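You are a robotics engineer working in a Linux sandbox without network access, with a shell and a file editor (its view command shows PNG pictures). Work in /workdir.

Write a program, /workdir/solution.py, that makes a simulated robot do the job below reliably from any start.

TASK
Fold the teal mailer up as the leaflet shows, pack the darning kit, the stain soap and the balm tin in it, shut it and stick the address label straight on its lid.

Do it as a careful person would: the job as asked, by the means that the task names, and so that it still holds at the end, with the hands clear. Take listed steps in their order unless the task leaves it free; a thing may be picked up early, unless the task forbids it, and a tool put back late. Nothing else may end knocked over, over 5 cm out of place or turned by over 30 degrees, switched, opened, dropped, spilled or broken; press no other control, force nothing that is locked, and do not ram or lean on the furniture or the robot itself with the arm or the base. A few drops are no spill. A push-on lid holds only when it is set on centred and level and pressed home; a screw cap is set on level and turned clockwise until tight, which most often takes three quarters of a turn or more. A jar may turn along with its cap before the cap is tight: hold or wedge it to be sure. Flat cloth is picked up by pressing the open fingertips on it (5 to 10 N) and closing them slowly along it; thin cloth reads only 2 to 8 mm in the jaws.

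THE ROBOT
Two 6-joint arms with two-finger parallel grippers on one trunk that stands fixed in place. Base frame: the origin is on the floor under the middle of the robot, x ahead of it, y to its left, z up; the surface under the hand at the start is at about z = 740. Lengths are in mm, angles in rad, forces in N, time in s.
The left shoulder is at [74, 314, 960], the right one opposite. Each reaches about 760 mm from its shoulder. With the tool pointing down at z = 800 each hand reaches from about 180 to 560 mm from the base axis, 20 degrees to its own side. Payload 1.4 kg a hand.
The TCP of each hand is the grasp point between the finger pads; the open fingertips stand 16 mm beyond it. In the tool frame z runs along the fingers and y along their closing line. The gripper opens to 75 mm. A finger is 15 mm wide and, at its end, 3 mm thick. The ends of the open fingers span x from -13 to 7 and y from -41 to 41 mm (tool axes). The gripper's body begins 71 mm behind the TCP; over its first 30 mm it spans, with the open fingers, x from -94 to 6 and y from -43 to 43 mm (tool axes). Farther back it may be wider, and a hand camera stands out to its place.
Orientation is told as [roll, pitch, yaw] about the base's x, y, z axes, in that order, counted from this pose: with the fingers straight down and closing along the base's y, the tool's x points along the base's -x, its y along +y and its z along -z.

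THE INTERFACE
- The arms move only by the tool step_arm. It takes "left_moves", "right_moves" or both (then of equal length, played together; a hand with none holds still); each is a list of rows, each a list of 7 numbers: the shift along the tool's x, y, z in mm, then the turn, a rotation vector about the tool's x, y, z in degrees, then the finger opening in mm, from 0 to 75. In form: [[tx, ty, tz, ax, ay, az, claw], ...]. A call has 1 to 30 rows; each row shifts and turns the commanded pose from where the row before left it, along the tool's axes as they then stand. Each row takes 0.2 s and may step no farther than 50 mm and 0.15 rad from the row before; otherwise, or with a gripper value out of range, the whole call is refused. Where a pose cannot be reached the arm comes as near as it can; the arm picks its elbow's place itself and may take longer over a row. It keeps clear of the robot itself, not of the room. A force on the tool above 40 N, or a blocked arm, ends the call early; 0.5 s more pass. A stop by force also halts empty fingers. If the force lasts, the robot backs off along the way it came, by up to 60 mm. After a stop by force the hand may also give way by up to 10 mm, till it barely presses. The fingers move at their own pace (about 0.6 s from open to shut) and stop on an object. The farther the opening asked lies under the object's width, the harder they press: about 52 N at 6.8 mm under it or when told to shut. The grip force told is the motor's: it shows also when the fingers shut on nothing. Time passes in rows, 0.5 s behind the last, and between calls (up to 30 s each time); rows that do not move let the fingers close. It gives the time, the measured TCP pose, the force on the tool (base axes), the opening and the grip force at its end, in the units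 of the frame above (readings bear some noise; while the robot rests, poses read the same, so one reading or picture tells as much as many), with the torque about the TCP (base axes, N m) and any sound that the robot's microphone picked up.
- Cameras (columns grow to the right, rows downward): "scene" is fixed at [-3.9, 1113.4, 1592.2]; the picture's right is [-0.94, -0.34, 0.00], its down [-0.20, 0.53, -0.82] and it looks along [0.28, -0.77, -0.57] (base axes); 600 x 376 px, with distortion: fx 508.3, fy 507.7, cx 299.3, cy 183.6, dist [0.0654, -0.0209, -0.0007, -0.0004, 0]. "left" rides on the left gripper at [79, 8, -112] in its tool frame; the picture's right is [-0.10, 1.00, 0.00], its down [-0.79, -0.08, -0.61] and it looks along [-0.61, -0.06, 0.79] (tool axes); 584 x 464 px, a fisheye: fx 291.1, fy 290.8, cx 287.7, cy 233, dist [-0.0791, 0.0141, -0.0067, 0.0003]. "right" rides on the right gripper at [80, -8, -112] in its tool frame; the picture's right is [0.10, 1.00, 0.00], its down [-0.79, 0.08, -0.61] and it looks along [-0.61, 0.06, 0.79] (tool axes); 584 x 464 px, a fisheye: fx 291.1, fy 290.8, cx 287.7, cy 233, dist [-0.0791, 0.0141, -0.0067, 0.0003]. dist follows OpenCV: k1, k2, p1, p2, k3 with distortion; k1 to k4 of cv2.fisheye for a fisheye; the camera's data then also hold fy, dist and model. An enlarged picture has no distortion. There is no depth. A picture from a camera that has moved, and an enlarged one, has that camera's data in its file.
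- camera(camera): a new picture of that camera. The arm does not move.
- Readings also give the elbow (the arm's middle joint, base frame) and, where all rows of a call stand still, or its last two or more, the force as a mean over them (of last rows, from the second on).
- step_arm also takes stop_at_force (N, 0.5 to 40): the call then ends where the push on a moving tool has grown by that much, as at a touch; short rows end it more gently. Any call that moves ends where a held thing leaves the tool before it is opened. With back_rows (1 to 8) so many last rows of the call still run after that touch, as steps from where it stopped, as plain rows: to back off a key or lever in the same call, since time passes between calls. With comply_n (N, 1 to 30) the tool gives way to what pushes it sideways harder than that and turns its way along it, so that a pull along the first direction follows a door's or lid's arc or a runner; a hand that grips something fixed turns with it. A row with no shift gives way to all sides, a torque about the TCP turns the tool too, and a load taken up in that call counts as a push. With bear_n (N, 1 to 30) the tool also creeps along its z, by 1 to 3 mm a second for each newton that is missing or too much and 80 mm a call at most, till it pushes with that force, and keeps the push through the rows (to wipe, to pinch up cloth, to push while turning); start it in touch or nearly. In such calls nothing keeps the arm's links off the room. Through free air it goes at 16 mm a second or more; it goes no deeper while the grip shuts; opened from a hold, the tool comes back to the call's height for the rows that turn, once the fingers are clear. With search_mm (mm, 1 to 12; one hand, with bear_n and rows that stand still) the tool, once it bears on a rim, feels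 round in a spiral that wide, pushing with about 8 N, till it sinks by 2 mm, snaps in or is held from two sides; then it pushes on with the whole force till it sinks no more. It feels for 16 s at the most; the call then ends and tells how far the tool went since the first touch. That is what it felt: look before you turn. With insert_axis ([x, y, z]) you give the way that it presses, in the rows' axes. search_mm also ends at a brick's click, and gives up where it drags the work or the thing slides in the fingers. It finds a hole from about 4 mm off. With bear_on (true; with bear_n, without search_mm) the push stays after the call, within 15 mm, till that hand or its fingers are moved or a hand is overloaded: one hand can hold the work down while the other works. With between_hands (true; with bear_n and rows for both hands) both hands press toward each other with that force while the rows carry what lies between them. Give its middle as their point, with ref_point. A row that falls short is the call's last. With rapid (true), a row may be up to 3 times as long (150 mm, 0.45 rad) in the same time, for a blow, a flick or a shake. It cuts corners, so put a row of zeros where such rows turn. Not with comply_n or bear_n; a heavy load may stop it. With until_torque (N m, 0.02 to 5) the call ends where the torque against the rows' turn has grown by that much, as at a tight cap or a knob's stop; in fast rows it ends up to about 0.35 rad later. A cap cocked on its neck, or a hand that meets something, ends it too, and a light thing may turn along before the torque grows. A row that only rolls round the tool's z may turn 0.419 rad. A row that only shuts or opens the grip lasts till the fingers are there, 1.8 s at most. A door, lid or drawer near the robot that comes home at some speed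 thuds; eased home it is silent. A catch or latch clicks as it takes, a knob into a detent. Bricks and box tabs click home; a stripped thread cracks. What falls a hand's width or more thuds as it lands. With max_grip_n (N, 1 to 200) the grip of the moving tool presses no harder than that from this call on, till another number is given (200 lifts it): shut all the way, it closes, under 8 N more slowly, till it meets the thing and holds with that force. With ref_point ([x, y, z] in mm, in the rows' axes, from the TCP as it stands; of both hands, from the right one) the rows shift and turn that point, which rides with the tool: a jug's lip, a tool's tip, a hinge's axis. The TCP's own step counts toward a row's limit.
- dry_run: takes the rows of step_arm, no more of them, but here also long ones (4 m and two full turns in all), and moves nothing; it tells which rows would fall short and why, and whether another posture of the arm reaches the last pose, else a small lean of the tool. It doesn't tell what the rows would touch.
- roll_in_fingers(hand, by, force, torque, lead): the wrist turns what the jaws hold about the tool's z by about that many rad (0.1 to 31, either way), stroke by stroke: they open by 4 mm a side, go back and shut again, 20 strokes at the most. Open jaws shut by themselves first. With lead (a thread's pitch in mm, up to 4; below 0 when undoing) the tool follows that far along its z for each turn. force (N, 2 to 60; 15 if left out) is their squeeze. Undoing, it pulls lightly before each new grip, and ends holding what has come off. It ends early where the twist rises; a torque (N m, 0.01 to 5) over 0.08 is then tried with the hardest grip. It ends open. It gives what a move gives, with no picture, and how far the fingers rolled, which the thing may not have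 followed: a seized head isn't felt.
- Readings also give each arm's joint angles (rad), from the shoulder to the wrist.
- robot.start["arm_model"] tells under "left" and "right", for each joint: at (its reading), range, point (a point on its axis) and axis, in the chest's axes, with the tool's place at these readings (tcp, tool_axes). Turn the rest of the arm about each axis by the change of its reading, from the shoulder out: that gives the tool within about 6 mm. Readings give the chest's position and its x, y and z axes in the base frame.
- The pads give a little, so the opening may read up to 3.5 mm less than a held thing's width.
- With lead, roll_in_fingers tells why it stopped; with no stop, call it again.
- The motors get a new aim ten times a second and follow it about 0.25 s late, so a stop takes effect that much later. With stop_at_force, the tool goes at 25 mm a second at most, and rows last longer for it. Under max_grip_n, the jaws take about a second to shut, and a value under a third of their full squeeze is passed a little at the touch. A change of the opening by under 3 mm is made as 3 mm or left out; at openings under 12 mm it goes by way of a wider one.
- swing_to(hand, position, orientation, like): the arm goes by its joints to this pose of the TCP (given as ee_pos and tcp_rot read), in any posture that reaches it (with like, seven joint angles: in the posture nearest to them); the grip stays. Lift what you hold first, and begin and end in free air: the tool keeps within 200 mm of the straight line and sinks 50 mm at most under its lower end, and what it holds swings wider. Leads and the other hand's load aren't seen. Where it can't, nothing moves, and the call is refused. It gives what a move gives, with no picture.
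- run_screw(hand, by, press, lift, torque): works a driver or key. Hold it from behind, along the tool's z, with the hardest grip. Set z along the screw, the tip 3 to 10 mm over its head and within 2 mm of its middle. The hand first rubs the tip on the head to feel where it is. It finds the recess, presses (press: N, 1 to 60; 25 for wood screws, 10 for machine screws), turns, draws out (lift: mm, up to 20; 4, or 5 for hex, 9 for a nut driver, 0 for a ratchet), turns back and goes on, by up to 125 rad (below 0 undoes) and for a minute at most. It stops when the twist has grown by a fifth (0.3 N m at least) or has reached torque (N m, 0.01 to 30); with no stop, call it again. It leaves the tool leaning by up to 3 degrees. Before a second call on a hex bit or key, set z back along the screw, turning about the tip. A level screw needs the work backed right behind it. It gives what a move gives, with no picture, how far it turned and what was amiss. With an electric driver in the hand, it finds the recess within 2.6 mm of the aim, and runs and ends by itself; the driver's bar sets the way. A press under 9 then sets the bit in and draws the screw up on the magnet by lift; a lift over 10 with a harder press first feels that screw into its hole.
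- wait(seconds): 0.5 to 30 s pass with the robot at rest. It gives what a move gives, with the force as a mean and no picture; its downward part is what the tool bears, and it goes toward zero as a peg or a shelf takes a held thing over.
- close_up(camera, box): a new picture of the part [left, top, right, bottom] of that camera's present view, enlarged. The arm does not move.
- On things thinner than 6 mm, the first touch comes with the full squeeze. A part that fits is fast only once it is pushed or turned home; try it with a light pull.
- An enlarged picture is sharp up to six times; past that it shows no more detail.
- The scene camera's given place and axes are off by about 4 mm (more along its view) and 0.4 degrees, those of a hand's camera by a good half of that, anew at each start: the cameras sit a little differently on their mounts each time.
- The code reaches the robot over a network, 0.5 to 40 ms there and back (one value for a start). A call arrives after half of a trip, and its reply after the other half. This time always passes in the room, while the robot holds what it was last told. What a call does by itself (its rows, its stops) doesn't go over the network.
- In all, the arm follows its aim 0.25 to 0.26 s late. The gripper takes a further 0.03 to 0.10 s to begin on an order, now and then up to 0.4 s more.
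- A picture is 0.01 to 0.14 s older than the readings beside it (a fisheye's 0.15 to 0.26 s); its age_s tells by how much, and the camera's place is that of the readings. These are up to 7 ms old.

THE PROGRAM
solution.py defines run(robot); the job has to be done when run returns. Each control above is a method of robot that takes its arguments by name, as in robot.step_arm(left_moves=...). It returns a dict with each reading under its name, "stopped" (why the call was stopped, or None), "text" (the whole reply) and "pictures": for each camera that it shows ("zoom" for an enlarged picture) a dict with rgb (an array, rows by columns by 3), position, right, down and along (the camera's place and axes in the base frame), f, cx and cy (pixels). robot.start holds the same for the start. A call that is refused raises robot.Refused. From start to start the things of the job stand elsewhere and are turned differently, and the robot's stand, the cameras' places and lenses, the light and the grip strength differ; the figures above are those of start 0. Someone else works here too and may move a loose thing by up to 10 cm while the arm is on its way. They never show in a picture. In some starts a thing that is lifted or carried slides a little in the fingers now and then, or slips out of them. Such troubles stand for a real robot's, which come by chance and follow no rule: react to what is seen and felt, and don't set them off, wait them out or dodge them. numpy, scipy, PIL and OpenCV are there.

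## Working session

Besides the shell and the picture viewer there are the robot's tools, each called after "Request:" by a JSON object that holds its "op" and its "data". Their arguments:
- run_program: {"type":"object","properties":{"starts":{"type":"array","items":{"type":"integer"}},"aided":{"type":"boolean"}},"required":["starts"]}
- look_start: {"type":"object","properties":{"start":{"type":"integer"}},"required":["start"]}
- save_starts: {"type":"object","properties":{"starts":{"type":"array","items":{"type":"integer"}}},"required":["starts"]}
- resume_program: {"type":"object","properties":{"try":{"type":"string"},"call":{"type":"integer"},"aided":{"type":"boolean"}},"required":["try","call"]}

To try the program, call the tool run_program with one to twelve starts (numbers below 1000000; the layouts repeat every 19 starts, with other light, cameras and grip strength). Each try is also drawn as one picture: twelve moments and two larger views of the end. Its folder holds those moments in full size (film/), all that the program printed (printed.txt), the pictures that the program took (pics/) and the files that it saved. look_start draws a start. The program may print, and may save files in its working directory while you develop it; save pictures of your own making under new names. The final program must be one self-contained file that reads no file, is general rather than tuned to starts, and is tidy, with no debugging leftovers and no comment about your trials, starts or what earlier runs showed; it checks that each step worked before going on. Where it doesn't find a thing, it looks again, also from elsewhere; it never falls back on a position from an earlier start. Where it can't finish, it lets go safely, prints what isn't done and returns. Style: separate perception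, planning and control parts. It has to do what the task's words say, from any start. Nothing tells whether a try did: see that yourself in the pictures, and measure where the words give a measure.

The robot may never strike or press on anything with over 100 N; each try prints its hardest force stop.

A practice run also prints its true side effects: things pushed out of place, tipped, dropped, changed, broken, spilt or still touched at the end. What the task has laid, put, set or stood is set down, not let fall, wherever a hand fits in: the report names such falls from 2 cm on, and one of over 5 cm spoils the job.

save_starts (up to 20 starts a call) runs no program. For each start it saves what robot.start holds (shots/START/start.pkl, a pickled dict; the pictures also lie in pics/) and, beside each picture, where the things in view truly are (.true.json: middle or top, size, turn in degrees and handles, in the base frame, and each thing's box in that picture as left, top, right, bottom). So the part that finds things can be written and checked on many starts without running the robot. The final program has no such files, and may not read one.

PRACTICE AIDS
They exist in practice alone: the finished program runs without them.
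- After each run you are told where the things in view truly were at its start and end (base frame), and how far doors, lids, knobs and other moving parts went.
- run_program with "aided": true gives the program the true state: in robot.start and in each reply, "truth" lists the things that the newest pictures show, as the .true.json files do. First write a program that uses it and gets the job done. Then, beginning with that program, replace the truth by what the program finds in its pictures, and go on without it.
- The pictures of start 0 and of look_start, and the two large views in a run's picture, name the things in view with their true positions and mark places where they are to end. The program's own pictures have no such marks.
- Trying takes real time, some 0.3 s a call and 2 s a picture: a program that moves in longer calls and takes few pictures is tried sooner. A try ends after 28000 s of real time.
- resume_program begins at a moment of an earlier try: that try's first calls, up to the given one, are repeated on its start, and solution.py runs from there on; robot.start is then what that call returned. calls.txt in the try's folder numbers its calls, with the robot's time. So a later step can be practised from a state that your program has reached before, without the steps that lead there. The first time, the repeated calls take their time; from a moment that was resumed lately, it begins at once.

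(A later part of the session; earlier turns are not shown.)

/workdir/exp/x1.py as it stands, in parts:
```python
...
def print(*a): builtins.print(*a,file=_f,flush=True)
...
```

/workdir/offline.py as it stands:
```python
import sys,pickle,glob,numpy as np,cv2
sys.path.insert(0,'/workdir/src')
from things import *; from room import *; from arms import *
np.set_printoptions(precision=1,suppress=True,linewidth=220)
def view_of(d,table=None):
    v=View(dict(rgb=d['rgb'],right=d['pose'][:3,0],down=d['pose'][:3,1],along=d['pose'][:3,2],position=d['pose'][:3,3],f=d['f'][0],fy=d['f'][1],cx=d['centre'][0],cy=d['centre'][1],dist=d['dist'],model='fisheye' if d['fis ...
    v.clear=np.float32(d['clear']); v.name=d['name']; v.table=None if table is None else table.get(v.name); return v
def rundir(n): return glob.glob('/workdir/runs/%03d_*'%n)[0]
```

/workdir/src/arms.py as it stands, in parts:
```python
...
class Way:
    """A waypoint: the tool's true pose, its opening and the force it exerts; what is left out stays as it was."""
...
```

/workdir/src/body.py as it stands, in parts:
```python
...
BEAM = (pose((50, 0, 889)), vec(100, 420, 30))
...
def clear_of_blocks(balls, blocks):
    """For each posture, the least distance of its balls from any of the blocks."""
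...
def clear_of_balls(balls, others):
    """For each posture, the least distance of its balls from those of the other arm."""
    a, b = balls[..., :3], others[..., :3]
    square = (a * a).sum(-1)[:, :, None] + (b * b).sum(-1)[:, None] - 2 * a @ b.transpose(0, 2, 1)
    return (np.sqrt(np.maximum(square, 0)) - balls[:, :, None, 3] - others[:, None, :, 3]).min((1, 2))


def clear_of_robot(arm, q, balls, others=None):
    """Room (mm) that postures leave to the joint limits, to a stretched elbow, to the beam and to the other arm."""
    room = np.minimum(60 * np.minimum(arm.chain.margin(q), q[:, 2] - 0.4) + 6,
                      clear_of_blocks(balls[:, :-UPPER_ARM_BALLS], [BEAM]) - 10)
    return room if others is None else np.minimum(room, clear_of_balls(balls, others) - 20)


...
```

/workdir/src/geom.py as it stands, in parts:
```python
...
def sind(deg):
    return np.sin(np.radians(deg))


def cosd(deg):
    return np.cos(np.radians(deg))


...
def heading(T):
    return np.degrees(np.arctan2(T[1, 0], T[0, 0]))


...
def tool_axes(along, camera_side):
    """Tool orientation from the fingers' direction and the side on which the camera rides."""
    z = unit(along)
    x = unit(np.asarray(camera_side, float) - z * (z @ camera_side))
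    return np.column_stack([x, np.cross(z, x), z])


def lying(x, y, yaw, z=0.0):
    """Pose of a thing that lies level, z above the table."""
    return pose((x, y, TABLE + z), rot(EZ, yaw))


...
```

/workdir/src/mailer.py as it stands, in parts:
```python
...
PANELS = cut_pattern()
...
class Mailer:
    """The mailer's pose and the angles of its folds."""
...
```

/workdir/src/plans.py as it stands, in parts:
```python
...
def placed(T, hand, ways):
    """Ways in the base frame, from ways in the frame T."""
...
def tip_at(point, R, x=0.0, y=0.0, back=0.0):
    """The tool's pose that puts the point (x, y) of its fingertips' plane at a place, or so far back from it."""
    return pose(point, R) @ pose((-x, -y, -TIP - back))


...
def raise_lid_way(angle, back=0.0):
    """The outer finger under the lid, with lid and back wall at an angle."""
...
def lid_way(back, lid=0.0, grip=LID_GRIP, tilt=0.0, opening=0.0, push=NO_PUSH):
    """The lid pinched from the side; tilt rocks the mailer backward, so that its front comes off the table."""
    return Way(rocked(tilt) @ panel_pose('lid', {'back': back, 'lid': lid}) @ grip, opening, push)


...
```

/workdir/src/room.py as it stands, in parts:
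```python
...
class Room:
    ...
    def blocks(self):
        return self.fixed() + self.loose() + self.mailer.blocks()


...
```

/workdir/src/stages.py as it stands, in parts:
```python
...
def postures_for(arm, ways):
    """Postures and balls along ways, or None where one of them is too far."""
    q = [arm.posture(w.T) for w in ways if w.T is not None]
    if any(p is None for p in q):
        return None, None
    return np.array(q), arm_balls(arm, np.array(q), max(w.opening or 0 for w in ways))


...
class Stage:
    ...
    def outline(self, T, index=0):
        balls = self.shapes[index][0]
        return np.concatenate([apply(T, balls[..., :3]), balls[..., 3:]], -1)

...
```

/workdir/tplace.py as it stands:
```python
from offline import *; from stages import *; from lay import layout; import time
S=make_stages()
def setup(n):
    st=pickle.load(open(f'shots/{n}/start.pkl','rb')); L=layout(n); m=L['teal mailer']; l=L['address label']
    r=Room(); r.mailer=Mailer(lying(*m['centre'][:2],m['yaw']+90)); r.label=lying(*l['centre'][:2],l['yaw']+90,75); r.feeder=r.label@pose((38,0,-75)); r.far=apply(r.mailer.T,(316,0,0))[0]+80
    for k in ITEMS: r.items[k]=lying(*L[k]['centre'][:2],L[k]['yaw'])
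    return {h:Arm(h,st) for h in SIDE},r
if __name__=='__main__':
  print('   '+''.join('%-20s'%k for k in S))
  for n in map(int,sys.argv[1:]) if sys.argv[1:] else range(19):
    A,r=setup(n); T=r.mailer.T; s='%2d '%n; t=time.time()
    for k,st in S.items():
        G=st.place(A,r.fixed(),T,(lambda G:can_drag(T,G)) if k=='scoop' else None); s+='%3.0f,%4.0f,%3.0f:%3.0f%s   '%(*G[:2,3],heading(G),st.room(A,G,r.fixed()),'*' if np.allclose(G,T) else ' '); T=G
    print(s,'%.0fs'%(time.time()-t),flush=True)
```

```bash
cd /workdir && ls exp && cat exp/sk.py && cat exp/sl.py exp/sm.py
```

```text
__pycache__
cal.pkl
calib.pkl
calposes.pkl
clear.py
dl.py
gen.py
mkcal.py
off.py
sc.py
sh.py
sk.py
sl.py
sm.py
st.py
x0.py
x1.py
from sh import *
def k_back(x,G=pose((425,5,740),rot(EZ,-20)),end=154,force=24,hold_s=12):
    x.goal=G; x.go('left',[Way(lidgrip(G,125,132).T,push=(0,0,0)),lidgrip(G,141,148),Way(push=(0,0,-3))],speed=60,turn=20,rest=2); x.say('over','left',G)
    look(x,(0,0,60)); M=x.M(); R=lean(3,12,215); x.fold(back=138,lid=8)
    def p(B,off=0,r=56): return tipat(M,apply(hinge((64,0,1.5),EY,-B),(64+r,-40,-off)),R)
    x.go('right',[Way(tip(M,(40,-170,130),R),0),p(138,50),p(138,6)],rest=1); x.say('above','right',M); x.fold()
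    for B,f in ((141,8),(146,16),(150,22),(end,force)):
        x.move(right=Way(p(B),push=M[:3,:3]@vec(-.25,0,-1)*f),left=Way(lidgrip(M,B,min(B+4,155)).T,push=(0,0,-2)),speed=50,rest=3); x.say('back %d'%f,'right',M)
    for i in range(3):
        x.take(x.robot.wait(seconds=hold_s/3)); x.say('held','right',M)
    look(x,(0,0,60))
    x.go('right',[Way(p(146),push=(0,0,0)),p(138,10),p(138,50),tip(M,(40,-170,130),R)],rest=1); x.say('off','left',M)
    x.goal=G=pose((405,10,740),rot(EZ,25)); x.go('left',[Way(lidgrip(M,125,130).T,push=(0,0,0)),lidgrip(G,102,104)],rest=2,speed=80,turn=25); x.say('up','left',G); mark(x,'back done')
def centre(x,n):
    r=[t['centre'] for t in x.truth if SHORT.get(t['name'][12:],t['name'][12:])==n]
    return np.array(r[0],float) if r else None
def k_front(x,G=pose((400,10,740),rot(EZ,33)),B=88,G2=pose((400,10,740),rot(EZ,-6))):
    def Tp(G,t): return G@hinge((112,0,0),EY,t)
    x.goal=G
    x.move(left=[lidgrip(G,B+4,B+4)]+[lidgrip(Tp(G,t),b,b) for t,b in ((10,80),(26,74))],rest=2,speed=80,turn=20); x.say('tipped','left',G); look(x,(0,0,60))
    Mt=Tp(G,26); tilt=26
    if not FAKE:
        t=[t for t in x.truth if t['name']=='teal mailer'][0]; Mt=pose(t['centre'],rot(EZ,t['yaw']+90)@rot(EY,t['tilt']))@pose((0,0,-1.5)); tilt=t['tilt']
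        G=pose(apply(Mt,(112,0,0))*(1,1,0)+(0,0,740),rot(EZ,t['yaw']+90))@pose((-112,0,0))
    x.goal=Mt; x.fold(back=B,left_back_ear=-44,right_back_ear=-44)
    to(x,right=fgrip(Mt,0,30,50-tilt,75,90,Y=-66).T)
    x.go('right',[fgrip(Mt,0,30,50-tilt,75,70,Y=-66),fgrip(Mt,0,30,50-tilt,Y=-66)],rest=1); x.fold(); x.goal=G
    x.go('right',fgrip(Mt,0,30,50-tilt,0,Y=-66),rest=2); x.say('pinch','right',G)
    S=((16,40),(7,65),(0,88)); G1=pose((400,10,740),rot(EZ,33))
    x.move(right=[fgrip(Tp(G,t),F,30,Y=-66) for t,F in S]+[Way(push=(0,0,-8))],left=[hold(Tp(G1,t),B-t/2) for t,F in S]+[hold(G1,B,4)],rest=2,turn=25)
    x.say('down','right',G); look(x,(0,0,60)); mark(x,'front 88')
    A=x['left'].aim; x.go('left',[Way(push=(0,0,0)),Way(opening=50),A@pose((0,0,-100))])
    x.goal=G=G2; x.go('left',Way(tip(G,(0,280,170),lean(10,-30,150)),0))
    x.go('right',[Way(G@wallgrip(90,r=30,Y=-66),push=(0,0,-2)),Way(push=(0,0,-14))],speed=60,turn=20,rest=2); x.say('hold','right',G); look(x,(0,0,40),200); mark(x,'held')
def k_backear(x,h,hold=8,end=170):
    M=x.M(); x.fold(back=92,front=90,**{h+' back ear':-44})
    def e(a,**k): return M@mirror(h,backear(a,52,28,0,15,**k))
    def p(X,Y,z): return M@mirror(h,tipat(np.eye(4),(X,Y,z),rot(EX,-52)@rot(EY,-15)@NAT))
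    x.go(h,[Way(p(60,230,60),0),p(138,190,25),p(135,135,12)],rest=1); x.say('behind',h,M); x.fold()
    for P in ([p(100,138,12),p(72,143,12)],[e(15,z=12)],[e(35,z=12)],[e(a) for a in (50,75,100)],[e(a) for a in (125,145,end)]):
        x.go(h,P,speed=70,rest=2); x.say('back ear',h,M)
    x.take(x.robot.wait(seconds=hold))
    x.go(h,[e(135),e(110),e(85),e(70,off=15),e(70,rho=60,off=70,z=70)],speed=100,rest=2); look(x,(0,0,40),200); mark(x,'back ear')
def k_home(x,h,X=-5):
    M=x.M()
    def p(z,Y=98): return M@mirror(h,tipat(np.eye(4),(X,Y,z),rot(EY,-25)@NAT))
    x.go(h,[Way(p(95),40),Way(opening=0),p(78)],rest=1); x.say('over',h,M)
    for f in (3,6,10,15,20):
        x.go(h,Way(p(70),push=(0,0,-f)),speed=40,rest=2); x.say('press %d'%f,h,M); print('   ',sounds(x))
    print(x.reply['text'][-400:]); print(list(x.reply))
    x.go(h,[Way(push=(0,0,0)),p(110),p(130,180)],rest=2); look(x,(0,side(h)*80,50),120); mark(x,'home')
def dgrip(h,X=-15,z=35,fw=25,out=0): return mirror(h,tipat(np.eye(4),(X,99.5,z),rot(EY,-fw)@NAT))@pose((0,0,-out))
def k_swap(x,G=pose((400,62,740),rot(EZ,8))):
    M=x.M(); x.fold(back=90,front=88,left_outer=90,left_top=90,left_inner=90,left_front_ear=90,left_back_ear=90,right_back_ear=-35)
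    x.go('left',[Way(M@dgrip('left',z=100),40),M@dgrip('left')],rest=1); x.go('left',Way(opening=0),rest=2); x.say('pinch','left',M)
    A=x['right'].aim; x.go('right',[Way(push=(0,0,0)),Way(opening=40),A@pose((0,0,-80)),shifted(A@pose((0,0,-80)),(20,-90,30))],rest=1); x.say('free','left',M)
    x.goal=G; x.fold(); x.go('left',[Way(G@dgrip('left'),push=(0,0,-2)),Way(push=(0,0,-14))],speed=60,turn=20,rest=2); x.say('hold','left',G); look(x,(0,0,40),200); mark(x,'swapped')
def k_roll(x,h,X=-20,rr=57):
    look(x,(0,side(h)*80,60),200); M=x.M()
    def r(o,i,t,w,f=0,**k): return fway(M,h,o,i,t,w,f,**{'X':X,'fw':22,**k})
    for P in ([r(34,0,42,0,r=95,fw=15),r(36,0,42,0,r=45,fw=15),r(55,0,36,0,2,r=45,fw=20),r(75,0,25,0,2,r=48),r(92,0,15,0,2,r=50),r(90,30,12,0,4,r=52),r(90,65,8,0,4,r=52)],[r(90,75,0,72,4,r=53,off=2)],[r(90,100,-3,72,4,r=54,off=1),r(90,130,-3,60,3,r=rr-1,off=0)],[r(90,156,-2,38,2,r=rr,off=0)]):
        x.go(h,P,speed=70,rest=2); x.say('roll',h,M)
    G=M@dgrip(h,X,69.5-rr+4,22)
    x.go(h,Way(G,0,(0,0,0)),rest=3); x.say('pinch',h,M); print(sounds(x))
    for i in range(3):
        if x[h].width<10: break
        x.go(h,[Way(opening=x[h].width+5),Way(opening=0)],rest=3); x.say('again',h,M); print(sounds(x))
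    x.take(x.robot.wait(seconds=4)); x.say('wait',h,M)
    x.go(h,Way(opening=30),rest=3); x.say('open',h,M); print(sounds(x)); mark(x,'rolled')
def k_home(x,h,X=-5):
    M=x.M()
    def p(z,Y=98): return M@mirror(h,tipat(np.eye(4),(X,Y,z),rot(EY,-25)@NAT))
    x.go(h,[p(95),Way(opening=0),p(78)],rest=1); x.say('over',h,M)
    for f in (3,10,18):
        x.go(h,Way(p(70),push=(0,0,-f)),speed=40,rest=2); x.say('press %d'%f,h,M); print('   ',sounds(x))
    x.go(h,[Way(push=(0,0,0)),p(110),p(130,180)],rest=2); look(x,(0,0,50),200); mark(x,'home')
def k_roll(x,h,X=-20):
    look(x,(0,side(h)*80,60),200); M=x.M()
    def r(o,i,t,w,f=0,**k): return fway(M,h,o,i,t,w,f,**{'X':X,'fw':22,**k})
    for P in ([r(34,0,42,0,r=95,fw=15),r(36,0,42,0,r=42,fw=15),r(55,0,36,20,2,r=42,fw=20),r(75,0,25,50,2,r=44),r(92,0,15,75,2,r=45),r(92,30,8,75,4,r=45),r(92,65,0,75,4,r=45)],[r(92,100,-7,75,4,r=45,off=1)],[r(91,130,-7,66,3,r=48,off=0)],[r(90,156,-3,36,2,r=52,off=0)]):
        x.go(h,P,speed=70,rest=2); x.say('roll',h,M)
    x.go(h,[Way(M@dgrip(h,X,19,22)@pose((0,-side(h)*6,0)),24,(0,0,0)),Way(M@dgrip(h,X,14,22)@pose((0,-side(h)*4,0)),22)],speed=50,rest=2); x.say('low',h,M)
    x.go(h,Way(M@dgrip(h,X,16,22),0),rest=3); x.say('pinch',h,M); print(sounds(x))
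    for i in range(3):
        if x[h].width<10: break
        x.go(h,[Way(opening=x[h].width+5),Way(opening=0)],rest=3); x.say('again',h,M); print(sounds(x))
    x.take(x.robot.wait(seconds=4)); x.say('wait',h,M)
    x.go(h,Way(opening=30),rest=3); x.say('open',h,M); print(sounds(x)); mark(x,'rolled')
def k_roll(x,h,X=-20):
    look(x,(0,side(h)*80,60),200); M=x.M()
    def r(o,i,t,w,f=0,**k): return fway(M,h,o,i,t,w,f,**{'X':X,'fw':22,**k})
    x.go(h,[r(34,0,42,0,r=95,fw=15),r(36,0,42,0,r=42,fw=15),r(55,0,36,20,2,r=42,fw=20),r(75,0,25,50,2,r=44),r(92,0,15,75,2,r=45),r(92,30,8,75,4,r=45),r(92,65,0,75,4,r=45),r(92,100,-7,75,4,r=45,off=1),r(91,130,-7,66,3,r=48,off=0),r(90,156,-3,36,2,r=48,off=0)],speed=70,rest=2); x.say('roll',h,M)
    x.go(h,Way(M@dgrip(h,X,32,22)@pose((0,-side(h)*3,0)),0,(0,0,0)),rest=3); x.say('pinch',h,M); print(sounds(x))
    for i in range(5):
        if x[h].width<10: break
        x.go(h,[Way(opening=x[h].width+7),M@dgrip(h,X,15,22)@pose((0,-side(h)*2,0))],rest=1); x.say('lower',h,M)
        x.go(h,Way(opening=0),rest=3); x.say('again',h,M); print(sounds(x))
    x.take(x.robot.wait(seconds=4)); x.say('wait',h,M); x.wall=side(h)*apply(inv(M)@x[h].pose,(0,0,10))[1]; x.Mw=M@pose((0,side(h)*(x.wall-99.5),0))
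    x.go(h,Way(opening=30),rest=3); x.say('open',h,M); print(sounds(x)); mark(x,'rolled')
def k_home(x,h,X=-5):
    M=x.Mw
    def p(z,Y=96.5,yaw=90): return M@mirror(h,tipat(np.eye(4),(X,Y,z),rot(EY,-15)@rot(EZ,yaw)@NAT))
    x.go(h,[M@dgrip(h,-20,92,22),Way(p(90),0),p(79)],rest=1); x.say('over',h,M)
    for f in (3,10,18):
        x.go(h,Way(p(70),push=(0,0,-f)),speed=40,rest=2); x.say('press %d'%f,h,M); print('   ',sounds(x))
    x.go(h,[Way(push=(0,0,0)),p(110),p(130,220,0)],rest=2); look(x,(0,0,50),200); mark(x,'home')
from sk import *
from mailer import panel_pose
BOX={'front':88,'back':89,**{f'{h} {n}':90 for h in HANDS for n in ('outer','top','inner','front ear','back ear')}}
def l_seat(x,h,M,X=-20):
    for i in range(6):
        x.go(h,[Way(opening=20,push=(0,0,0)),M@dgrip(h,X,28,22)],rest=1,max_grip_n=10)
        x.go(h,Way(opening=0),rest=9); g=x.reply[h+'_grasp_force']; heard=sounds(x)
        if not heard: x.go(h,Way(M@dgrip(h,X,18,22),push=(0,0,-15)),rest=2,speed=30); heard=sounds(x)
        print('seat',g,x[h].width,heard,[ang(x,h[0]+n) for n in 'oti'])
        if heard: break
    x.go(h,[Way(x[h].pose,push=(0,0,0)),Way(opening=30)],rest=1,max_grip_n=200)
def tuckgrip(h,phi,t,lam,Y=50,w=10,cam=1,yaw=0):
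    """left-side pose; the tuck lies between the fingers, the tips at its crease; lam = forward lean of the hand"""
    c=apply(panel_pose('tuck',{'back':90,'lid':phi,'tuck':t}),(257,Y,1.5))
    return mirror(h,tipat(np.eye(4),c,rot(EY,-lam)@rot(EX,-yaw)@tool_axes((0,0,-1),(0,cam,0))))
def wingtip(h,a,w,pitch=35,yaw=0,cam=1,z=125,rho=42,off=3,phi=0):
    p=apply(hinge((64,0,70),EY,-phi),(64-rho*sind(a)+off*cosd(a),92+rho*cosd(a)+off*sind(a),z))
    R=rot(EY,-phi)@rot(EZ,yaw)@tool_axes((0,-cosd(pitch),-sind(pitch)),(0,0,cam))
    return mirror(h,tipat(np.eye(4),p,R,(0,-np.sign(R[0,1])*w/2,16)))
def l_tuck(x,h,hold=8):
    M=x.M(); x.fold(**{k.replace(' ','_'):v for k,v in BOX.items()})
    def g(p,t,lam,w=10,out=0): return Way(M@tuckgrip(h,p,t,lam,35,w,1,25)@pose((0,0,-out)),w)
    x.go(h,[Way(M@dgrip(h,-20,150,22),40)]); to(x,**{h:g(0,0,10,40,70).T})
    x.go(h,[g(0,0,10,40),g(0,0,8,14)],rest=1); x.say('tuck in',h,M); x.fold()
    for P in ([g(-3,20,28)],[g(-6,50,54)],[g(-10,75,75),g(-12,95,93)]):
        x.go(h,P,rest=2); x.say('tuck',h,M)
    look(x,(0,0,120),220)
    x.go(h,[g(-5,70,68),g(0,50,52,30),g(0,50,52,30,80)],rest=2); x.say('tuck free',h,M); mark(x,'tuck broken')
    def a(t,w,lam=10,r=42,off=3):
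        p=apply(panel_pose('tuck',{'back':90,'tuck':t}),(255+r,35,-off)); R=rot(EY,-lam)@rot(EX,-20)@tool_axes((0,0,-1),(0,1,0))
        return Way(M@mirror(h,tipat(np.eye(4),p,R,(0,-np.sign(R[0,1])*w/2,16))),w)
    x.go(h,[a(45,60,30,85,10),a(40,60,15,50,30)],rest=1)
    for P in ([a(55,60),a(90,65,5)],[a(115,62,5),a(140,42,3)],[a(160,22,0),a(178,0,0)]):
        x.go(h,P,rest=2,speed=70); x.say('tuck over',h,M)
    look(x,(0,0,120),220); x.take(x.robot.wait(seconds=hold))
    x.go(h,[a(140,42,3),a(110,62,5),a(85,65,5),a(85,65,5,42,40)],rest=3); look(x,(0,0,120),220); mark(x,'tuck done')
def l_wing(x,h,hold=8,pitch=40):
    M=x.M(); x.fold(tuck=90,**{k.replace(' ','_'):v for k,v in BOX.items()})
    def a(t,w,**k): return Way(M@wingtip(h,t,w,pitch,5,1,**k),w)
    to(x,**{h:a(0,10,rho=85,off=15).T}); x.go(h,a(0,10,off=15),rest=1); x.fold()
    for P in ([a(15,10)],[a(35,30)],[a(60,60),a(100,62)],[a(140,42)],[a(160,22),a(178,0)]):
        x.go(h,P,rest=2,speed=70); x.say('wing',h,M)
    look(x,(0,0,120),220); x.take(x.robot.wait(seconds=hold))
    x.go(h,[a(140,42),a(110,62),a(85,65),a(85,65,off=70)],rest=3); look(x,(0,0,120),220); mark(x,'wing done')
def tucktip(h,t,w,lam=10,r=42,off=3,Y=35,yaw=20,phi=0):
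    p=apply(panel_pose('tuck',{'back':90,'lid':phi,'tuck':t}),(255+r,Y,-off)); R=rot(EY,-lam)@rot(EX,-yaw)@tool_axes((0,0,-1),(0,1,0))
    return mirror(h,tipat(np.eye(4),p,R,(0,-np.sign(R[0,1])*w/2,16)))
def l_tuck(x,h,hold=8):
    M=x.M(); x.fold(**{k.replace(' ','_'):v for k,v in BOX.items()})
    def g(p,t,lam,w=10,out=0): return Way(M@tuckgrip(h,p,t,lam,30,w,1,30)@pose((0,0,-out)),w)
    to(x,**{h:shifted(g(0,0,10,40,70).T,M[:3,:3]@vec(-30,side(h)*40,0))})
    x.go(h,[g(0,0,10,40,70),g(0,0,10,40),g(0,0,8,14)],rest=1); x.say('tuck in',h,M); x.fold()
    for P in ([g(-3,20,28)],[g(-6,50,54)],[g(-10,75,75),g(-12,95,93)]):
        x.go(h,P,rest=2); x.say('tuck',h,M)
    look(x,(0,0,120),220)
    x.go(h,[g(-5,70,68),g(0,50,52,30),g(0,50,52,30,85)],rest=2); x.say('tuck free',h,M); mark(x,'tuck broken')
    def a(t,w,lam=10,r=42,off=3): return Way(M@tucktip(h,t,w,lam,r,off,30,33),w)
    x.fold(tuck=50,**{k.replace(' ','_'):v for k,v in BOX.items()})
    x.go(h,[a(48,40,48,95,25),a(45,50,38,55,20)],rest=1); x.fold()
    for P in ([a(55,60,30),a(90,65)],[a(115,62),a(140,42)],[a(160,22,5),a(178,0,0)]):
        x.go(h,P,rest=2,speed=70); x.say('tuck over',h,M)
    look(x,(0,0,120),220); x.take(x.robot.wait(seconds=hold))
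    x.go(h,[a(140,42),a(110,62),a(85,65,15),a(85,65,25,42,35)],rest=3); look(x,(0,0,120),220); mark(x,'tuck done')
def wingtwist(h,w,lead=0,pitch=15,r=55,d=10,phi=0):
    T=panel_pose('left wing',{'back':90,'lid':phi,'left wing':w})
    R=T[:3,:3]@rot(EX,lead)@tool_axes((-sind(pitch),-cosd(pitch),0),(-1,0,0))
    return mirror(h,tipat(np.eye(4),apply(T,(132.5+r,92+d,1.5)),R))
def corner(h,phi,w,op,pitch=35,yaw=0,lag=0,r=85,rho=42,off=3):
    """one finger on the wing's outer face, the other behind the lid; camera away from the hinge"""
    L=panel_pose('lid',{'back':90,'lid':phi}); p=apply(panel_pose('left wing',{'back':90,'lid':phi,'left wing':w}),(132.5+r,92+rho,1.5-off))
    R=rot(EY,lag)@L[:3,:3]@rot(EX,yaw)@tool_axes((-sind(pitch),-cosd(pitch),0),(1,0,0))
    return mirror(h,tipat(np.eye(4),p,R,(0,np.sign(R[:,1]@L[:3,2])*op/2,16)))
FB={k.replace(' ','_'):v for k,v in BOX.items()}
def both(x,f,**k): return x.move(**{h:f(h) for h in HANDS},**k)
def l_wings(x,hold=4):
    M=x.M(); x.fold(tuck=47,**FB)
    def g(h,w,l=0,op=10,out=0): return Way(M@wingtwist(h,w,l,np.interp(w,[0,70],[30,17]),72)@pose((0,0,-out)),op)
    to(x,**{h:g(h,0,out=80).T for h in HANDS}); both(x,lambda h:[g(h,0,0,45,80),g(h,0,0,45)],rest=1); x.fold()
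    for P in ([(0,0),(20,6)],[(55,6)],[(90,7)]):
        both(x,lambda h:[g(h,*p) for p in P],rest=2); x.say('twist','left',M)
    look(x,(0,0,120),220); x.take(x.robot.wait(seconds=hold))
    both(x,lambda h:[g(h,50),g(h,48,0,30),g(h,48,0,30,80)],rest=2); look(x,(0,0,120),220); mark(x,'wings')
def cway(M,h,phi,w,op,f=0,down=0,off=3,out=0,rho=42):
    s=np.clip(phi/55,0,1); T=M@corner(h,phi,w,op,24+21*s,0-10*s,3+6*s,93,rho,off)@pose((0,0,-out))
    n=mirror(h,panel_pose('left wing',{'back':90,'lid':phi,'left wing':w}))[:3,2]
    return Way(T,op,M[:3,:3]@vec(0,n[1]*f,-down))
def l_corners(x):
    M=x.M(); x.fold(tuck=47,left_wing=48,right_wing=48,**FB)
< truncated lines 212-218 >
...],[10,30]))@rot(EX,25)@tool_axes((0,0,-1),(0,-1,0))
    return Way(tipat(M,apply(T,(255+d,Y,1.5-off)),R),0,M[:3,:3]@T[:3,2]*f)
def lway(M,phi,f=0,off=2,r=105,Y=-25):
    T=panel_pose('lid',{'back':90,'lid':phi})
    return Way(tipat(M,apply(T,(132.5+r,Y,1.5-off)),rot(EY,-10)@rot(EX,25)@tool_axes((0,0,-1),(0,-1,0))),0,(0,0,-f))
def l_shut(x):
    M=x.M(); h='right'
    x.go(h,[cway(M,h,50,100,60,2),cway(M,h,50,90,60,0,out=70)],rest=2); x.say('R off','left',M)
    to(x,right=shifted(tway(M,50,47).T,(0,-30,60))); x.go(h,[tway(M,50,47,off=30),tway(M,50,47,off=6)],rest=1)
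    for P in ([(50,60,2),(50,80,4)],[(50,112,7)]):
        x.go(h,[tway(M,*p) for p in P],rest=2,speed=70); x.say('tuck',h,M)
    look(x,(0,0,80),220)
    x.move(left=cway(M,'left',68,125,40,7,2),right=tway(M,68,112,7),rest=2,turn=15); x.say('lower',h,M); look(x,(0,0,80),220)
    x.go(h,[tway(M,68,100,2),tway(M,68,90,0,20,15),tway(M,68,90,0,-20,15),lway(M,68,0,20),lway(M,68,3)],rest=1); x.say('on lid',h,M)
    x.go('left',[cway(M,'left',68,100,60,2),cway(M,'left',64,90,60,0,out=70)],rest=1); x.say('L off',h,M)
    for p in ((80,5),(90,8),(90,16)):
        x.go(h,lway(M,*p),rest=2,speed=50); x.say('press',h,M); print(sounds(x))
    x.go(h,[lway(M,90),lway(M,90,0,60)],rest=3); look(x,(0,0,60),200); x.take(x.robot.wait(seconds=10)); mark(x,'shut')
def l_corners(x):
    M=x.M(); x.fold(tuck=47,left_wing=48,right_wing=48,**FB)
    to(x,**{h:cway(M,h,3,45,50,off=15,out=45).T for h in HANDS}); x.say('swung','left',M)
    both(x,lambda h:[cway(M,h,3,45,50,off=15,out=45),cway(M,h,3,48,50,off=12)],rest=2); x.fold(); x.say('near','left',M); x.say('    ','right',M); look(x,(0,0,80),220)
    for P in ([(3,50,50,0,0,4)],[(3,58,52,1,0,3,40)],[(3,70,56,2,0,3,38)],[(3,90,58,4,0,3,38)]):
        both(x,lambda h:[cway(M,h,*p) for p in P],rest=2,speed=40,turn=20); x.say('corner','left',M); x.say('      ','right',M)
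    look(x,(0,0,80),220)
def m_twist(x,h,M,hold=4):
    def g(w,l=0,op=10,out=0): return Way(M@wingtwist(h,w,l,np.interp(w,[0,70],[30,17]),66)@pose((0,0,-out)),op)
    to(x,**{h:g(0,out=80).T}); x.go(h,[g(0,0,45,80),g(0,0,45)],rest=1); f=x.folds; x.fold()
    x.go(h,[g(0,0),g(20,6),g(55,6),g(90,7)],rest=2); x.say('twist',h,M)
    x.take(x.robot.wait(seconds=hold))
    x.go(h,[g(50),g(48,0,30),g(48,0,30,80)],rest=2); x.folds={**f,h+' wing':48}; look(x,(0,0,120),220); mark(x,'twisted')
def m_corner(x,h,M,end):
    o=other(h); A=x[o].aim; base=x[o].push
    to(x,**{h:cway(M,h,3,45,50,off=15,out=45).T}); x.go(h,[cway(M,h,3,45,50,off=15,out=45),cway(M,h,3,48,50,off=10)],rest=1); x.fold()
    for P in ([(3,65,58,2,0),(3,90,60,5,2)],[(3,110,56,7,3),(3,130,42,7,3)]):
        W=[cway(M,h,*p,rho=40) for p in P]
        x.move(**{h:W,o:[Way(push=base-w.push*(1,1,0)) for w in W]},rest=2,speed=60); x.say('corner',h,M); x.say('holder',o,M)
    if end>130:
        x.move(**{h:[cway(M,h,3,155,22,4,3,rho=36),cway(M,h,3,178,0,0,3,rho=34)],o:[Way(),Way(push=base)]},rest=3,speed=60); x.say('sandwich',h,M)
    look(x,(0,0,120),220); mark(x,'cornered')
def sand(M,h,phi,down=3,op=0,out=0): return cway(M,h,phi,178,op,0,down,rho=34,out=out)
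def mway(f,h,M,*a,**k):
    w=f(np.eye(4),*a,**k); S=np.diag([1.,-side(h),1,1]); return Way(M@S@w.T@S,w.opening,M[:3,:3]@(S[:3,:3]@np.array(w.push,float)))
def m_shut(x,M):
    h,o='left','right'
    def Y(f): return M[:3,:3]@vec(0,f,0)
    def hold(phi,f=0): w=sand(M,o,phi,5); w.push=w.push+Y(f); return w
    for P in ((15,30),(50,)):
        x.move(left=[cway(M,h,p,125,42,7,2,rho=40) for p in P],right=[hold(p,4) for p in P],rest=2,turn=20); x.say('lower',h,M); x.say('     ',o,M)
    look(x,(0,0,80),220); mark(x,'lid down')
    x.move(left=[cway(M,h,50,100,60,2),cway(M,h,50,90,60,0,out=70)],right=[hold(50,1),hold(50)],rest=2); x.say('L off',o,M)
    def t(*a,**k): return mway(tway,h,M,*a,**k)
    def l(*a,**k): return mway(lway,h,M,*a,**k)
    to(x,left=shifted(t(50,47).T,(0,30,60))); x.go(h,[t(50,47,off=30),t(50,47,off=6)],rest=1)
    for P in ([(50,60,2),(50,80,4)],[(50,112,7)]):
        W=[t(*p) for p in P]; x.move(left=W,right=[Way(push=hold(50).push-w.push*(1,1,0)*.7) for w in W],rest=2,speed=70); x.say('tuck',h,M)
    look(x,(0,0,80),220)
    x.move(left=t(68,112,7),right=Way(hold(68).T),rest=2,turn=15); x.say('lower',h,M); look(x,(0,0,80),220); mark(x,'tuck in')
    x.move(left=t(68,100,2),right=hold(68)); x.go(h,[t(68,90,0,20,15),t(68,90,0,-20,15),l(68,0,20),l(68,3)],rest=1); x.say('on lid',h,M)
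    x.go(o,[sand(M,o,68,0,20),sand(M,o,64,0,24,90)],rest=1); x.say('R off',h,M)
    for p in ((80,5),(90,8),(90,16)):
        x.go(h,l(*p),rest=2,speed=50); x.say('press',h,M); print(sounds(x))
    x.go(h,[l(90),l(90,0,60)],rest=3); look(x,(0,0,60),200); x.take(x.robot.wait(seconds=10)); mark(x,'shut')
def m_corner(x,h,M):
    o=other(h); base=x[o].push
    to(x,**{h:cway(M,h,3,45,50,off=15,out=45).T}); x.go(h,[cway(M,h,3,45,50,off=15,out=45),cway(M,h,3,48,50,off=10)],rest=1); x.fold()
    W=[cway(M,h,*p,rho=40) for p in ((3,65,58,1.5),(3,90,60,3),(3,110,56,4),(3,130,42,4))]
    x.move(**{h:W,o:[Way(push=base-w.push*(1,1,0)*.7) for w in W]},rest=2,speed=60); x.say('corner',h,M); x.say('holder',o,M)
    x.move(**{h:[cway(M,h,3,155,22,2,rho=36),cway(M,h,3,178,0,rho=34)],o:[Way(),Way(push=base)]},rest=3,speed=60); x.say('sandwich',h,M)
def cway(M,h,phi,w,op,f=0,down=0,off=3,out=0,rho=42):
    s=np.clip(phi/55,0,1); T=M@corner(h,phi,w,op,24+21*s,0-10*s,3,84,rho,off)@pose((0,0,-out))
    n=mirror(h,panel_pose('left wing',{'back':90,'lid':phi,'left wing':w}))[:3,2]
    return Way(T,op,M[:3,:3]@vec(0,n[1]*f,-down))
def m_lid(x,M,G):
    def s(h,M,phi,n,down):
        w=sand(M,h,phi,down); w.push=w.push+M[:3,:3]@vec(-cosd(phi),0,-sind(phi))*n; return w
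    both(x,lambda h:[s(h,M,3,0,3)]+[s(h,G,p,1.8,4*cosd(p)) for p in (15,30,50,68)],rest=2,turn=20); x.say('low','left',G); x.say('   ','right',G); look(x,(0,0,80),220)
    x.take(x.robot.wait(seconds=10))
    both(x,lambda h:[s(h,G,p,0,0) for p in (50,30)],rest=2,turn=20); x.say('up','left',G); look(x,(0,0,80),220); M=x.M(); phi=30 if FAKE else ang(x,'L'); phi=30 if np.isnan(phi) else phi
    both(x,lambda h:[cway(M,h,phi,*p,rho=r) for *p,r in ((155,24,0,36),(130,46,0,40),(100,62,0,40),(80,62,0,40))]+[cway(M,h,phi,80,62,out=60)],rest=2,speed=70); look(x,(0,0,80),220); mark(x,'released')
def n_shut(x):
    M=x.M(); h,o='left','right'; phi=32 if FAKE else ang(x,'L'); phi=32 if np.isnan(phi) else phi
    x.fold(lid=phi,tuck=42,left_wing=97,right_wing=97,**FB)
    def t(*a,**k): return mway(tway,h,M,*a,**{'Y':-5,'d':42,**k})
    def stop(X,z,f=0): return Way(tipat(M,(X,-5,z),rot(EY,10)@rot(EX,38)@tool_axes((0,0,-1),(0,-1,0))),0,M[:3,:3]@vec(-f,0,0))
    to(x,left=shifted(t(phi,42).T,(0,30,50)),right=shifted(stop(85,120).T,(0,-60,0)))
    x.move(left=[t(phi,42,off=30),t(phi,42,off=8)],right=[stop(85,110),stop(80,52)]); x.go(o,stop(69,52),rest=1,speed=40); x.fold()
    for P in ([(38,50,1),(44,65,1.5),(48,85,2.5)],[(52,112,4)],[(62,113,4),(70,112,4)]):
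        W=[t(*p) for p in P]; x.move(left=W,right=[Way(push=-w.push*(1,1,0)*.8) for w in W],rest=2,speed=50); x.say('tuck',h,M); look(x,(0,0,80),200)
    x.move(left=t(70,104,1),right=Way(push=(0,0,0)),rest=2); x.say('eased',h,M)
    x.go(h,[t(70,90,0,d=35,off=15),shifted(t(70,90,0,d=35,off=15).T,(-20,80,40))],rest=2); x.say('off',h,M); mark(x,'tuck in')
    def l(*a,**k): return lway(M,*a,Y=-5,r=95,**k)
    x.go(o,[stop(80,52),stop(80,130),l(66,0,25),l(70,2)])
    for p in ((80,4),(90,8),(90,16)):
        x.go(o,l(*p),rest=2,speed=50); x.say('press',o,M); print(sounds(x))
    x.take(x.robot.wait(seconds=10))
    x.go(o,[l(90),l(90,0,60)],rest=3); look(x,(0,0,60),200); x.take(x.robot.wait(seconds=10)); mark(x,'shut')
def o_tuck(x,h,hold=10,end=178):
    M=x.M(); o=other(h); base=x[o].push
    def a(t,w,f=0,lam=10,r=42,off=3):
        n=panel_pose('tuck',{'back':90,'tuck':t})[:3,2]
        return Way(M@tucktip(h,t,w,lam,r,off,30,33),w,M[:3,:3]@n*f)
    x.fold(tuck=47,**FB)
    x.go(h,[a(48,40,0,48,95,25),a(45,50,0,38,50,15)],rest=1); x.fold()
    for P in ([a(55,58,2,30),a(70,64,3,20),a(90,65,4)],[a(115,62,4),a(140,42,4)],[a(160,22,2,5),a(178,0,0,0)]):
        x.go(h,P,rest=2,speed=60); x.say('tuck over',h,M)
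    look(x,(0,0,120),220); x.take(x.robot.wait(seconds=hold))
    x.go(h,[a(140,42),a(110,62),a(85,65,0,15),a(85,65,0,25,42,35)],rest=3); look(x,(0,0,120),220); mark(x,'tuck done')
def o_press(x,o='right'):
    M=x.M(); phi=20 if FAKE else ang(x,'L'); phi=20 if np.isnan(phi) else phi
    x.fold(lid=phi,tuck=100,left_wing=103,right_wing=103,**FB)
    def l(*a,**k): return lway(M,*a,Y=-5,r=95,**k)
    x.go(o,shifted(x[o].aim,(0,-40,90))); to(x,right=shifted(l(phi,0,30).T,(0,-20,90))); x.go(o,[l(phi,0,30),l(phi,0,10)],rest=1); x.fold()
    for p in ((35,2),(55,3),(66,3),(80,4),(90,8),(90,16)):
        x.go(o,l(*p),rest=2,speed=50); look(x,(0,0,60),200); x.say('press',o,M); print(sounds(x))
    x.take(x.robot.wait(seconds=5))
    x.go(o,[l(90),l(90,0,70)],rest=3); look(x,(0,0,60),200); x.take(x.robot.wait(seconds=10)); mark(x,'shut')
def o_release(x,h,M,phi=3):
    x.go(h,[cway(M,h,phi,*p,rho=r) for *p,r in ((155,24,0,36),(130,46,0,40),(100,62,0,40),(80,62,0,40))]+[cway(M,h,phi,80,62,out=60)],rest=2,speed=70)
def o_tuck(x,h,hold=10):
    M=x.M(); o=other(h); base=x[o].push
    def a(t,w,f=0,lam=10,r=42,off=3):
        n=panel_pose('tuck',{'back':90,'tuck':t})[:3,2]
        return Way(M@tucktip(h,t,w,lam,r,off,30,33),w,M[:3,:3]@n*f)
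    x.fold(tuck=42,left_wing=103,right_wing=172,**FB)
    x.go(h,shifted(x[h].aim,(0,0,70))); to(x,**{h:a(48,40,0,38,105,25).T}); x.go(h,[a(48,40,0,38,95,25),a(45,50,0,30,50,15)],rest=1); x.fold()
    for P in ([a(55,62,2,25),a(70,72,3,15),a(90,75,4,5)],[a(115,75,5,0),a(140,66,5,0)],[a(160,35,3,0),a(178,0,0,0)]):
        x.move(**{h:P,o:[Way(push=base-w.push*(1,1,0)*.7) for w in P]},rest=2,speed=60); x.say('tuck over',h,M)
    look(x,(0,0,120),220); x.take(x.robot.wait(seconds=hold))
    x.go(h,[a(140,42),a(110,62),a(85,65,0,15),a(85,65,0,25,42,35)],rest=3); look(x,(0,0,120),220); mark(x,'tuck done')
def o_lower(x,h):
    M=x.M()
    def s(phi,n,down):
        w=sand(M,h,phi,down); w.push=w.push+M[:3,:3]@vec(-cosd(phi),0,-sind(phi))*n; return w
    x.go(h,[s(3,0,7)]+[s(p,2,7) for p in (15,30,45)],rest=2,turn=20); x.say('low',h,M); look(x,(0,0,80),220)
    x.go(h,s(28,0,2),rest=2,turn=20); x.say('up',h,M); look(x,(0,0,80),220); M=x.M(); phi=30 if FAKE else ang(x,'L'); phi=30 if np.isnan(phi) else phi
    o_release(x,h,M,phi); look(x,(0,0,80),220); mark(x,'released')
def knee(M,h,phi,t,w,lam,f=0,down=0,s=40,off=3,Y=25,yaw=22,up=0):
    T=panel_pose('tuck',{'back':90,'lid':phi,'tuck':t}); R=rot(EY,-lam)@rot(EX,-yaw)@tool_axes((0,0,-1),(0,1,0))
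    P=mirror(h,tipat(np.eye(4),apply(T,(255+s,Y,1.5-off))+vec(0,0,up),R,(0,-np.sign(R[0,1])*w/2,16)))
    return Way(M@P,w,M[:3,:3]@(T[:3,2]*f+vec(0,0,-down)))
def p_close(x):
    h,o='left','right'; M=x.M(); x.go(h,shifted(x[h].aim,(-30,20,30)))
    def s(phi,n,down):
        w=sand(M,o,phi,down); w.push=w.push+M[:3,:3]@vec(-cosd(phi),0,-sind(phi))*n; return w
    x.go(o,[s(3,0,7)]+[s(p,2,7) for p in (15,30,46)],rest=2,turn=20); look(x,(0,0,80),220); x.say('low',o,M); M2=x.M()
    p=44; x.fold(lid=p,tuck=42,left_wing=103,right_wing=172,**FB)
    def k(*a,**kw): return knee(M2,h,*a,**kw)
    to(x,left=k(p,42,70,0,up=50).T); x.go(h,[k(p,42,70,0,up=40),k(p,42,70,0,up=8)],rest=1); x.fold(); base=x[o].push
    for P in ([k(p,55,70,0,2),k(p,75,72,3,3.5)],[k(p,95,66,6,5),k(p,110,58,10,5.5)]):
        x.move(left=P,right=[Way(push=base-w.push*(.8,.8,.8)) for w in P],rest=2,speed=50); x.say('tuck',h,M2); x.say('    ',o,M2)
    x.move(left=k(p,114,42,12,0,6),right=Way(push=(0,0,-2)),rest=3,speed=50); x.say('knee',h,M2); print(x.reply['left_grasp_force']); look(x,(0,0,80),220); mark(x,'knee')
    o_release(x,o,x.M(),p); look(x,(0,0,80),220); mark(x,'released'); x.say('    ',h,M2)
    for q in (56,63,70):
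        x.go(h,k(q,114,42,q-33,0,8),rest=2,speed=40); look(x,(0,0,60),200); x.say('lower',h,M2)
    mark(x,'in')
    def l(phi,w,f,off=3,r=85,lam=30):
        T=panel_pose('lid',{'back':90,'lid':phi}); R=rot(EY,-lam)@rot(EX,-22)@tool_axes((0,0,-1),(0,1,0))
        return Way(tipat(M2,apply(T,(132.5+r,25,1.5-off)),R,(0,np.sign(R[0,1])*w/2,16)),w,(0,0,-f))
    x.go(h,[l(70,65,3),l(70,65,0,30)],rest=2); look(x,(0,0,60),200); x.say('open',h,M2); print(sounds(x))
    x.go(h,[l(70,65,0,60,lam=10),l(70,0,0,30,lam=10),l(70,0,2,lam=10)])
    for q,f in ((80,4),(90,8),(90,16)):
        x.go(h,l(q,0,f,lam=10),rest=2,speed=50); print(sounds(x)); look(x,(0,0,60),200); x.say('press',h,M2)
    x.go(h,[l(90,0,0,lam=10),l(90,0,0,70,lam=10),shifted(l(90,0,0,70,lam=10).T,(0,150,30))],rest=3); x.take(x.robot.wait(seconds=10)); look(x,(0,0,60),200); mark(x,'shut')
from sl import *
from camera import View
def lgrip(E,p,psi,cam,d=12,w=0,z=0,out=0,low=0):
    """E: frame at the label's held end, x along the label; tips d into it"""
    R=rot(EY,p)@rot(EZ,psi)@tool_axes((1,0,0),(0,cam,0))
    T=tipat(E,(d,0,z),R); return Way(T@pose((0,low*np.sign(T[2,1]),-out)),w)
def lab(x):
    return [(t['centre'],t['yaw']+90,t['tilt'],t['foot_top_z']) for t in x.truth if t['name']=='address label']
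def zoom(x,P,r=120):
    st=pickle.load(open('/workdir/shots/%d/start.pkl'%x.n,'rb')); v=View(st['pictures']['scene'])
    u=v.project(np.array(P,float)); s=r*v.f[0]/np.linalg.norm(P-v.pose[:3,3])
    x.pic('scene',[max(u[0]-s,0),min(max(u[1]-s*.8,0),v.height-40),min(u[0]+s,v.width),min(u[1]+s*.8,v.height)])
def q_pick(x,E,p=50,psi=-15,cam=-1):
    h='right'
    def g(**k): return lgrip(E,p,psi,cam,**k)
    x.go(h,Way(opening=24)); to(x,right=g(z=70,out=40).T); x.go(h,[g(w=24,d=-15,z=0),g(w=24,z=0)],rest=3,speed=60); x.say('in',h,E); x.pic(h)
    x.go(h,g(z=1),rest=5); x.say('pinch',h,E); x.pic(h); print(lab(x))
    for d,z in ((14,15),(20,40),(10,90)):
        x.go(h,g(d=d,z=z),rest=3,speed=50); x.say('lift',h,E); x.pic(h); print(lab(x))
    mark(x,'picked')
def q_place(x,p=30,psi=-15,cam=-1):
    h='right'; M=pose((400,30,740),rot(EZ,-3)); E=M@pose((-43,0,69))
    def g(**k): return lgrip(E,p,psi,cam,**k)
    x.go(h,g(z=90,d=25),rest=3); x.pic(h); zoom(x,E[:3,3]+(30,0,50)); print(lab(x))
    for z in (50,40,25,12,5):
        x.go(h,g(z=z,d=90-np.sqrt(78**2-min(z,45)**2)),rest=3,speed=40); x.say('down',h,E); x.pic(h); print(lab(x))
    mark(x,'laid'); R=rot(EY,0)@rot(EX,-35)@tool_axes((0,0,-1),(0,1,0))
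    def f(X,z,F=0): return Way(tipat(E,(X,0,z),R),0,(0,0,-F))
    x.go('left',[f(70,50),f(70,2),f(70,0,4)],rest=2); x.say('press','left',E); zoom(x,E[:3,3]+(30,0,0))
    x.go(h,g(z=7,w=10),rest=3); x.pic(h); x.go(h,g(z=7,w=10,d=-25),rest=3,speed=40); x.say('out',h,E); x.pic(h); print(lab(x))
    x.go(h,[g(z=30,w=10,d=-25),shifted(g(z=50,w=10,d=-10).T,(0,-170,0))],rest=3); x.pic(h); print(lab(x))
    x.go('left',[f(5,0,4),f(5,0),f(5,60),shifted(f(5,60).T,(0,150,0))],rest=2,speed=60); x.pic(h); zoom(x,E[:3,3]+(30,0,0)); print(lab(x)); mark(x,'stuck')
```

View /workdir/start0/pics/000_scene.png

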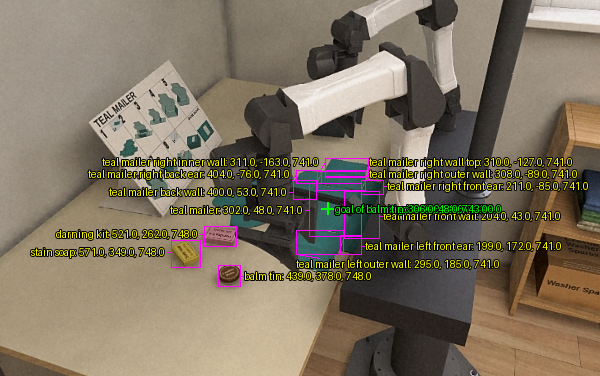

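```bash
cd /workdir && cat > t.py <<'E'
from tplace import *
def why(A,st,T,blocks):
    for i,(m,ways) in enumerate(st.scenes):
        others=None; print(' scene',i,'outline %.0f'%(clear_of_blocks(st.outline(T,i),blocks)[0]))
        for h,w in ways.items():
            q,b=postures_for(A[h],placed(T,h,w))
            if q is None: print('  ',h,'far'); continue
            c=A[h].chain; m=np.minimum(q-c.range[:,0],c.range[:,1]-q)
            print('  ',h,'joint',' '.join('%d:%.2f'%(r.argmin()+1,r.min()) for r in m),'beam',np.int32(clear_of_blocks(b[:,:-6],[BEAM])),'fixed %.0f'%clear_of_blocks(b,blocks).min(),'' if others is None else 'arms %.0f'%clear_of_balls(b,others).min()); others=b
E
cat > /tmp/pin.py <<'E'
import sys; sys.path.insert(0,'/workdir')
from t import *
A,r=setup(5)
places=[setup(n)[1].mailer.T for n in (0,3,5,13,16,17,18)]+[lying(350,10,12)]
print([(round(T[0,3]),round(T[1,3]),round(heading(T))) for T in places])
Lw=[raise_lid_way(a) for a in (10,35,65,95)]+[lid_way(102,8)]
Lb=[postures_for(A['left'],placed(T,'left',Lw))[1] for T in places]
lids=[b for a in (60,90,106) for b in Mailer(np.eye(4),{'back':a,'lid':10}).blocks()]
names=list(PANELS); keep=[i for i,n in enumerate(names) if n in('back','lid','tuck','right wing','right back ear','left wing')]
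lids=[Mailer(np.eye(4),{'back':a,'lid':10}).blocks()[i] for a in (60,90,106) for i in keep]
def score(p,idx):
    X,Y,fx,fy,c=p; R=tool_axes((fx,-fy,-1),(cosd(c),sind(c),0)); out=[]
    for i in idx:
        T=places[i]; q,b=postures_for(A['right'],placed(T,'right',[Way(tip_at((X,Y,2),R),0)]))
        if q is None: out.append(-300); continue
        out.append(min(clear_of_robot(A['right'],q,b).min(), clear_of_balls(Lb[i],b).min()-20, clear_of_blocks(b,[(T@B,h) for B,h in lids]).min()))
    return np.array(out)
rng=np.random.default_rng(0); idx=range(len(places))
lo,hi=np.array([-40,0,-.3,-.3,-180]),np.array([5,90,.9,.9,180])
res=[]
for k in range(2500):
    p=rng.uniform(lo,hi); s=score(p,idx); res.append((s.min(),p,s))
res.sort(key=lambda a:-a[0])
for m,p,s in res[:6]:
    for k in range(250):
        p2=np.clip(p+rng.normal(size=5)*(hi-lo)*.04,lo,hi); s2=score(p2,idx)
        if s2.min()>m: m,p,s=s2.min(),p2,s2
    print(np.round(p,2).tolist(),s)
E
time python3 /tmp/pin.py
```

```text
[(302, 48, 3), (234, -29, -12), (240, -27, -4), (304, -39, -15), (356, 133, -19), (261, 33, 25), (269, 0, -15), (350, 10, 12)]Traceback (most recent call last):
  File "/tmp/pin.py", line 22, in <module>
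    p=rng.uniform(lo,hi); s=score(p,idx); res.append((s.min(),p,s))
                            ~~~~~^^^^^^^
  File "/tmp/pin.py", line 16, in score
    out.append(min(clear_of_robot(A['right'],q,b).min(), clear_of_balls(Lb[i],b).min()-20, clear_of_blocks(b,[(T@B,h) for B,h in lids]).min()))
                                                         ~~~~~~~~~~~~~~^^^^^^^^^
  File "/workdir/src/body.py", line 53, in clear_of_balls
    a, b = balls[..., :3], others[..., :3]
           ~~~~~^^^^^^^^^
TypeError: 'NoneType' object is not subscriptable

real	0m1.042s
user	0m0.756s
sys	0m0.204s
```

```bash
cd /workdir && sed -i 's/for n in (0,3,5,13,16,17,18)\]+\[lying(350,10,12)\]/for n in (0,3,5,13,17,18)]+[lying(350,10,12),lying(300,60,5)]/' /tmp/pin.py && time python3 /tmp/pin.py
```

```text
[(302, 48, 3), (234, -29, -12), (240, -27, -4), (304, -39, -15), (261, 33, 25), (269, 0, -15), (350, 10, 12), (300, 60, 5)]
[2.49, 88.47, 0.07, 0.64, -110.14] [-10.6 -10.7 -10.6 -10.6 -10.6 -10.6 -10.6 -10.6]
[-16.65, 90.0, -0.11, 0.69, -112.73] [-4.3 -4.3 -4.3 -4.3 -4.3 -4.3 -4.3 -4.3]
[-18.04, 73.31, -0.18, 0.9, -111.73] [-4.8 -4.8 -4.8 -4.8 -4.8 -4.8 -4.8 -4.8]
[-8.45, 90.0, 0.03, 0.9, -173.29] [-11.  -11.4 -11.4 -11.  -11.  -11.4 -11.  -11. ]
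[-2.68, 84.7, 0.19, 0.63, 100.31] [-13.5 -13.5 -13.5 -13.5 -13.9 -13.5 -13.5 -13.5]
[0.1, 90.0, -0.3, 0.62, -101.29] [-7.9 -7.9 -7.9 -7.9 -7.9 -7.9 -7.9 -7.9]
real	0m34.969s
user	0m34.636s
sys	0m0.063s
```

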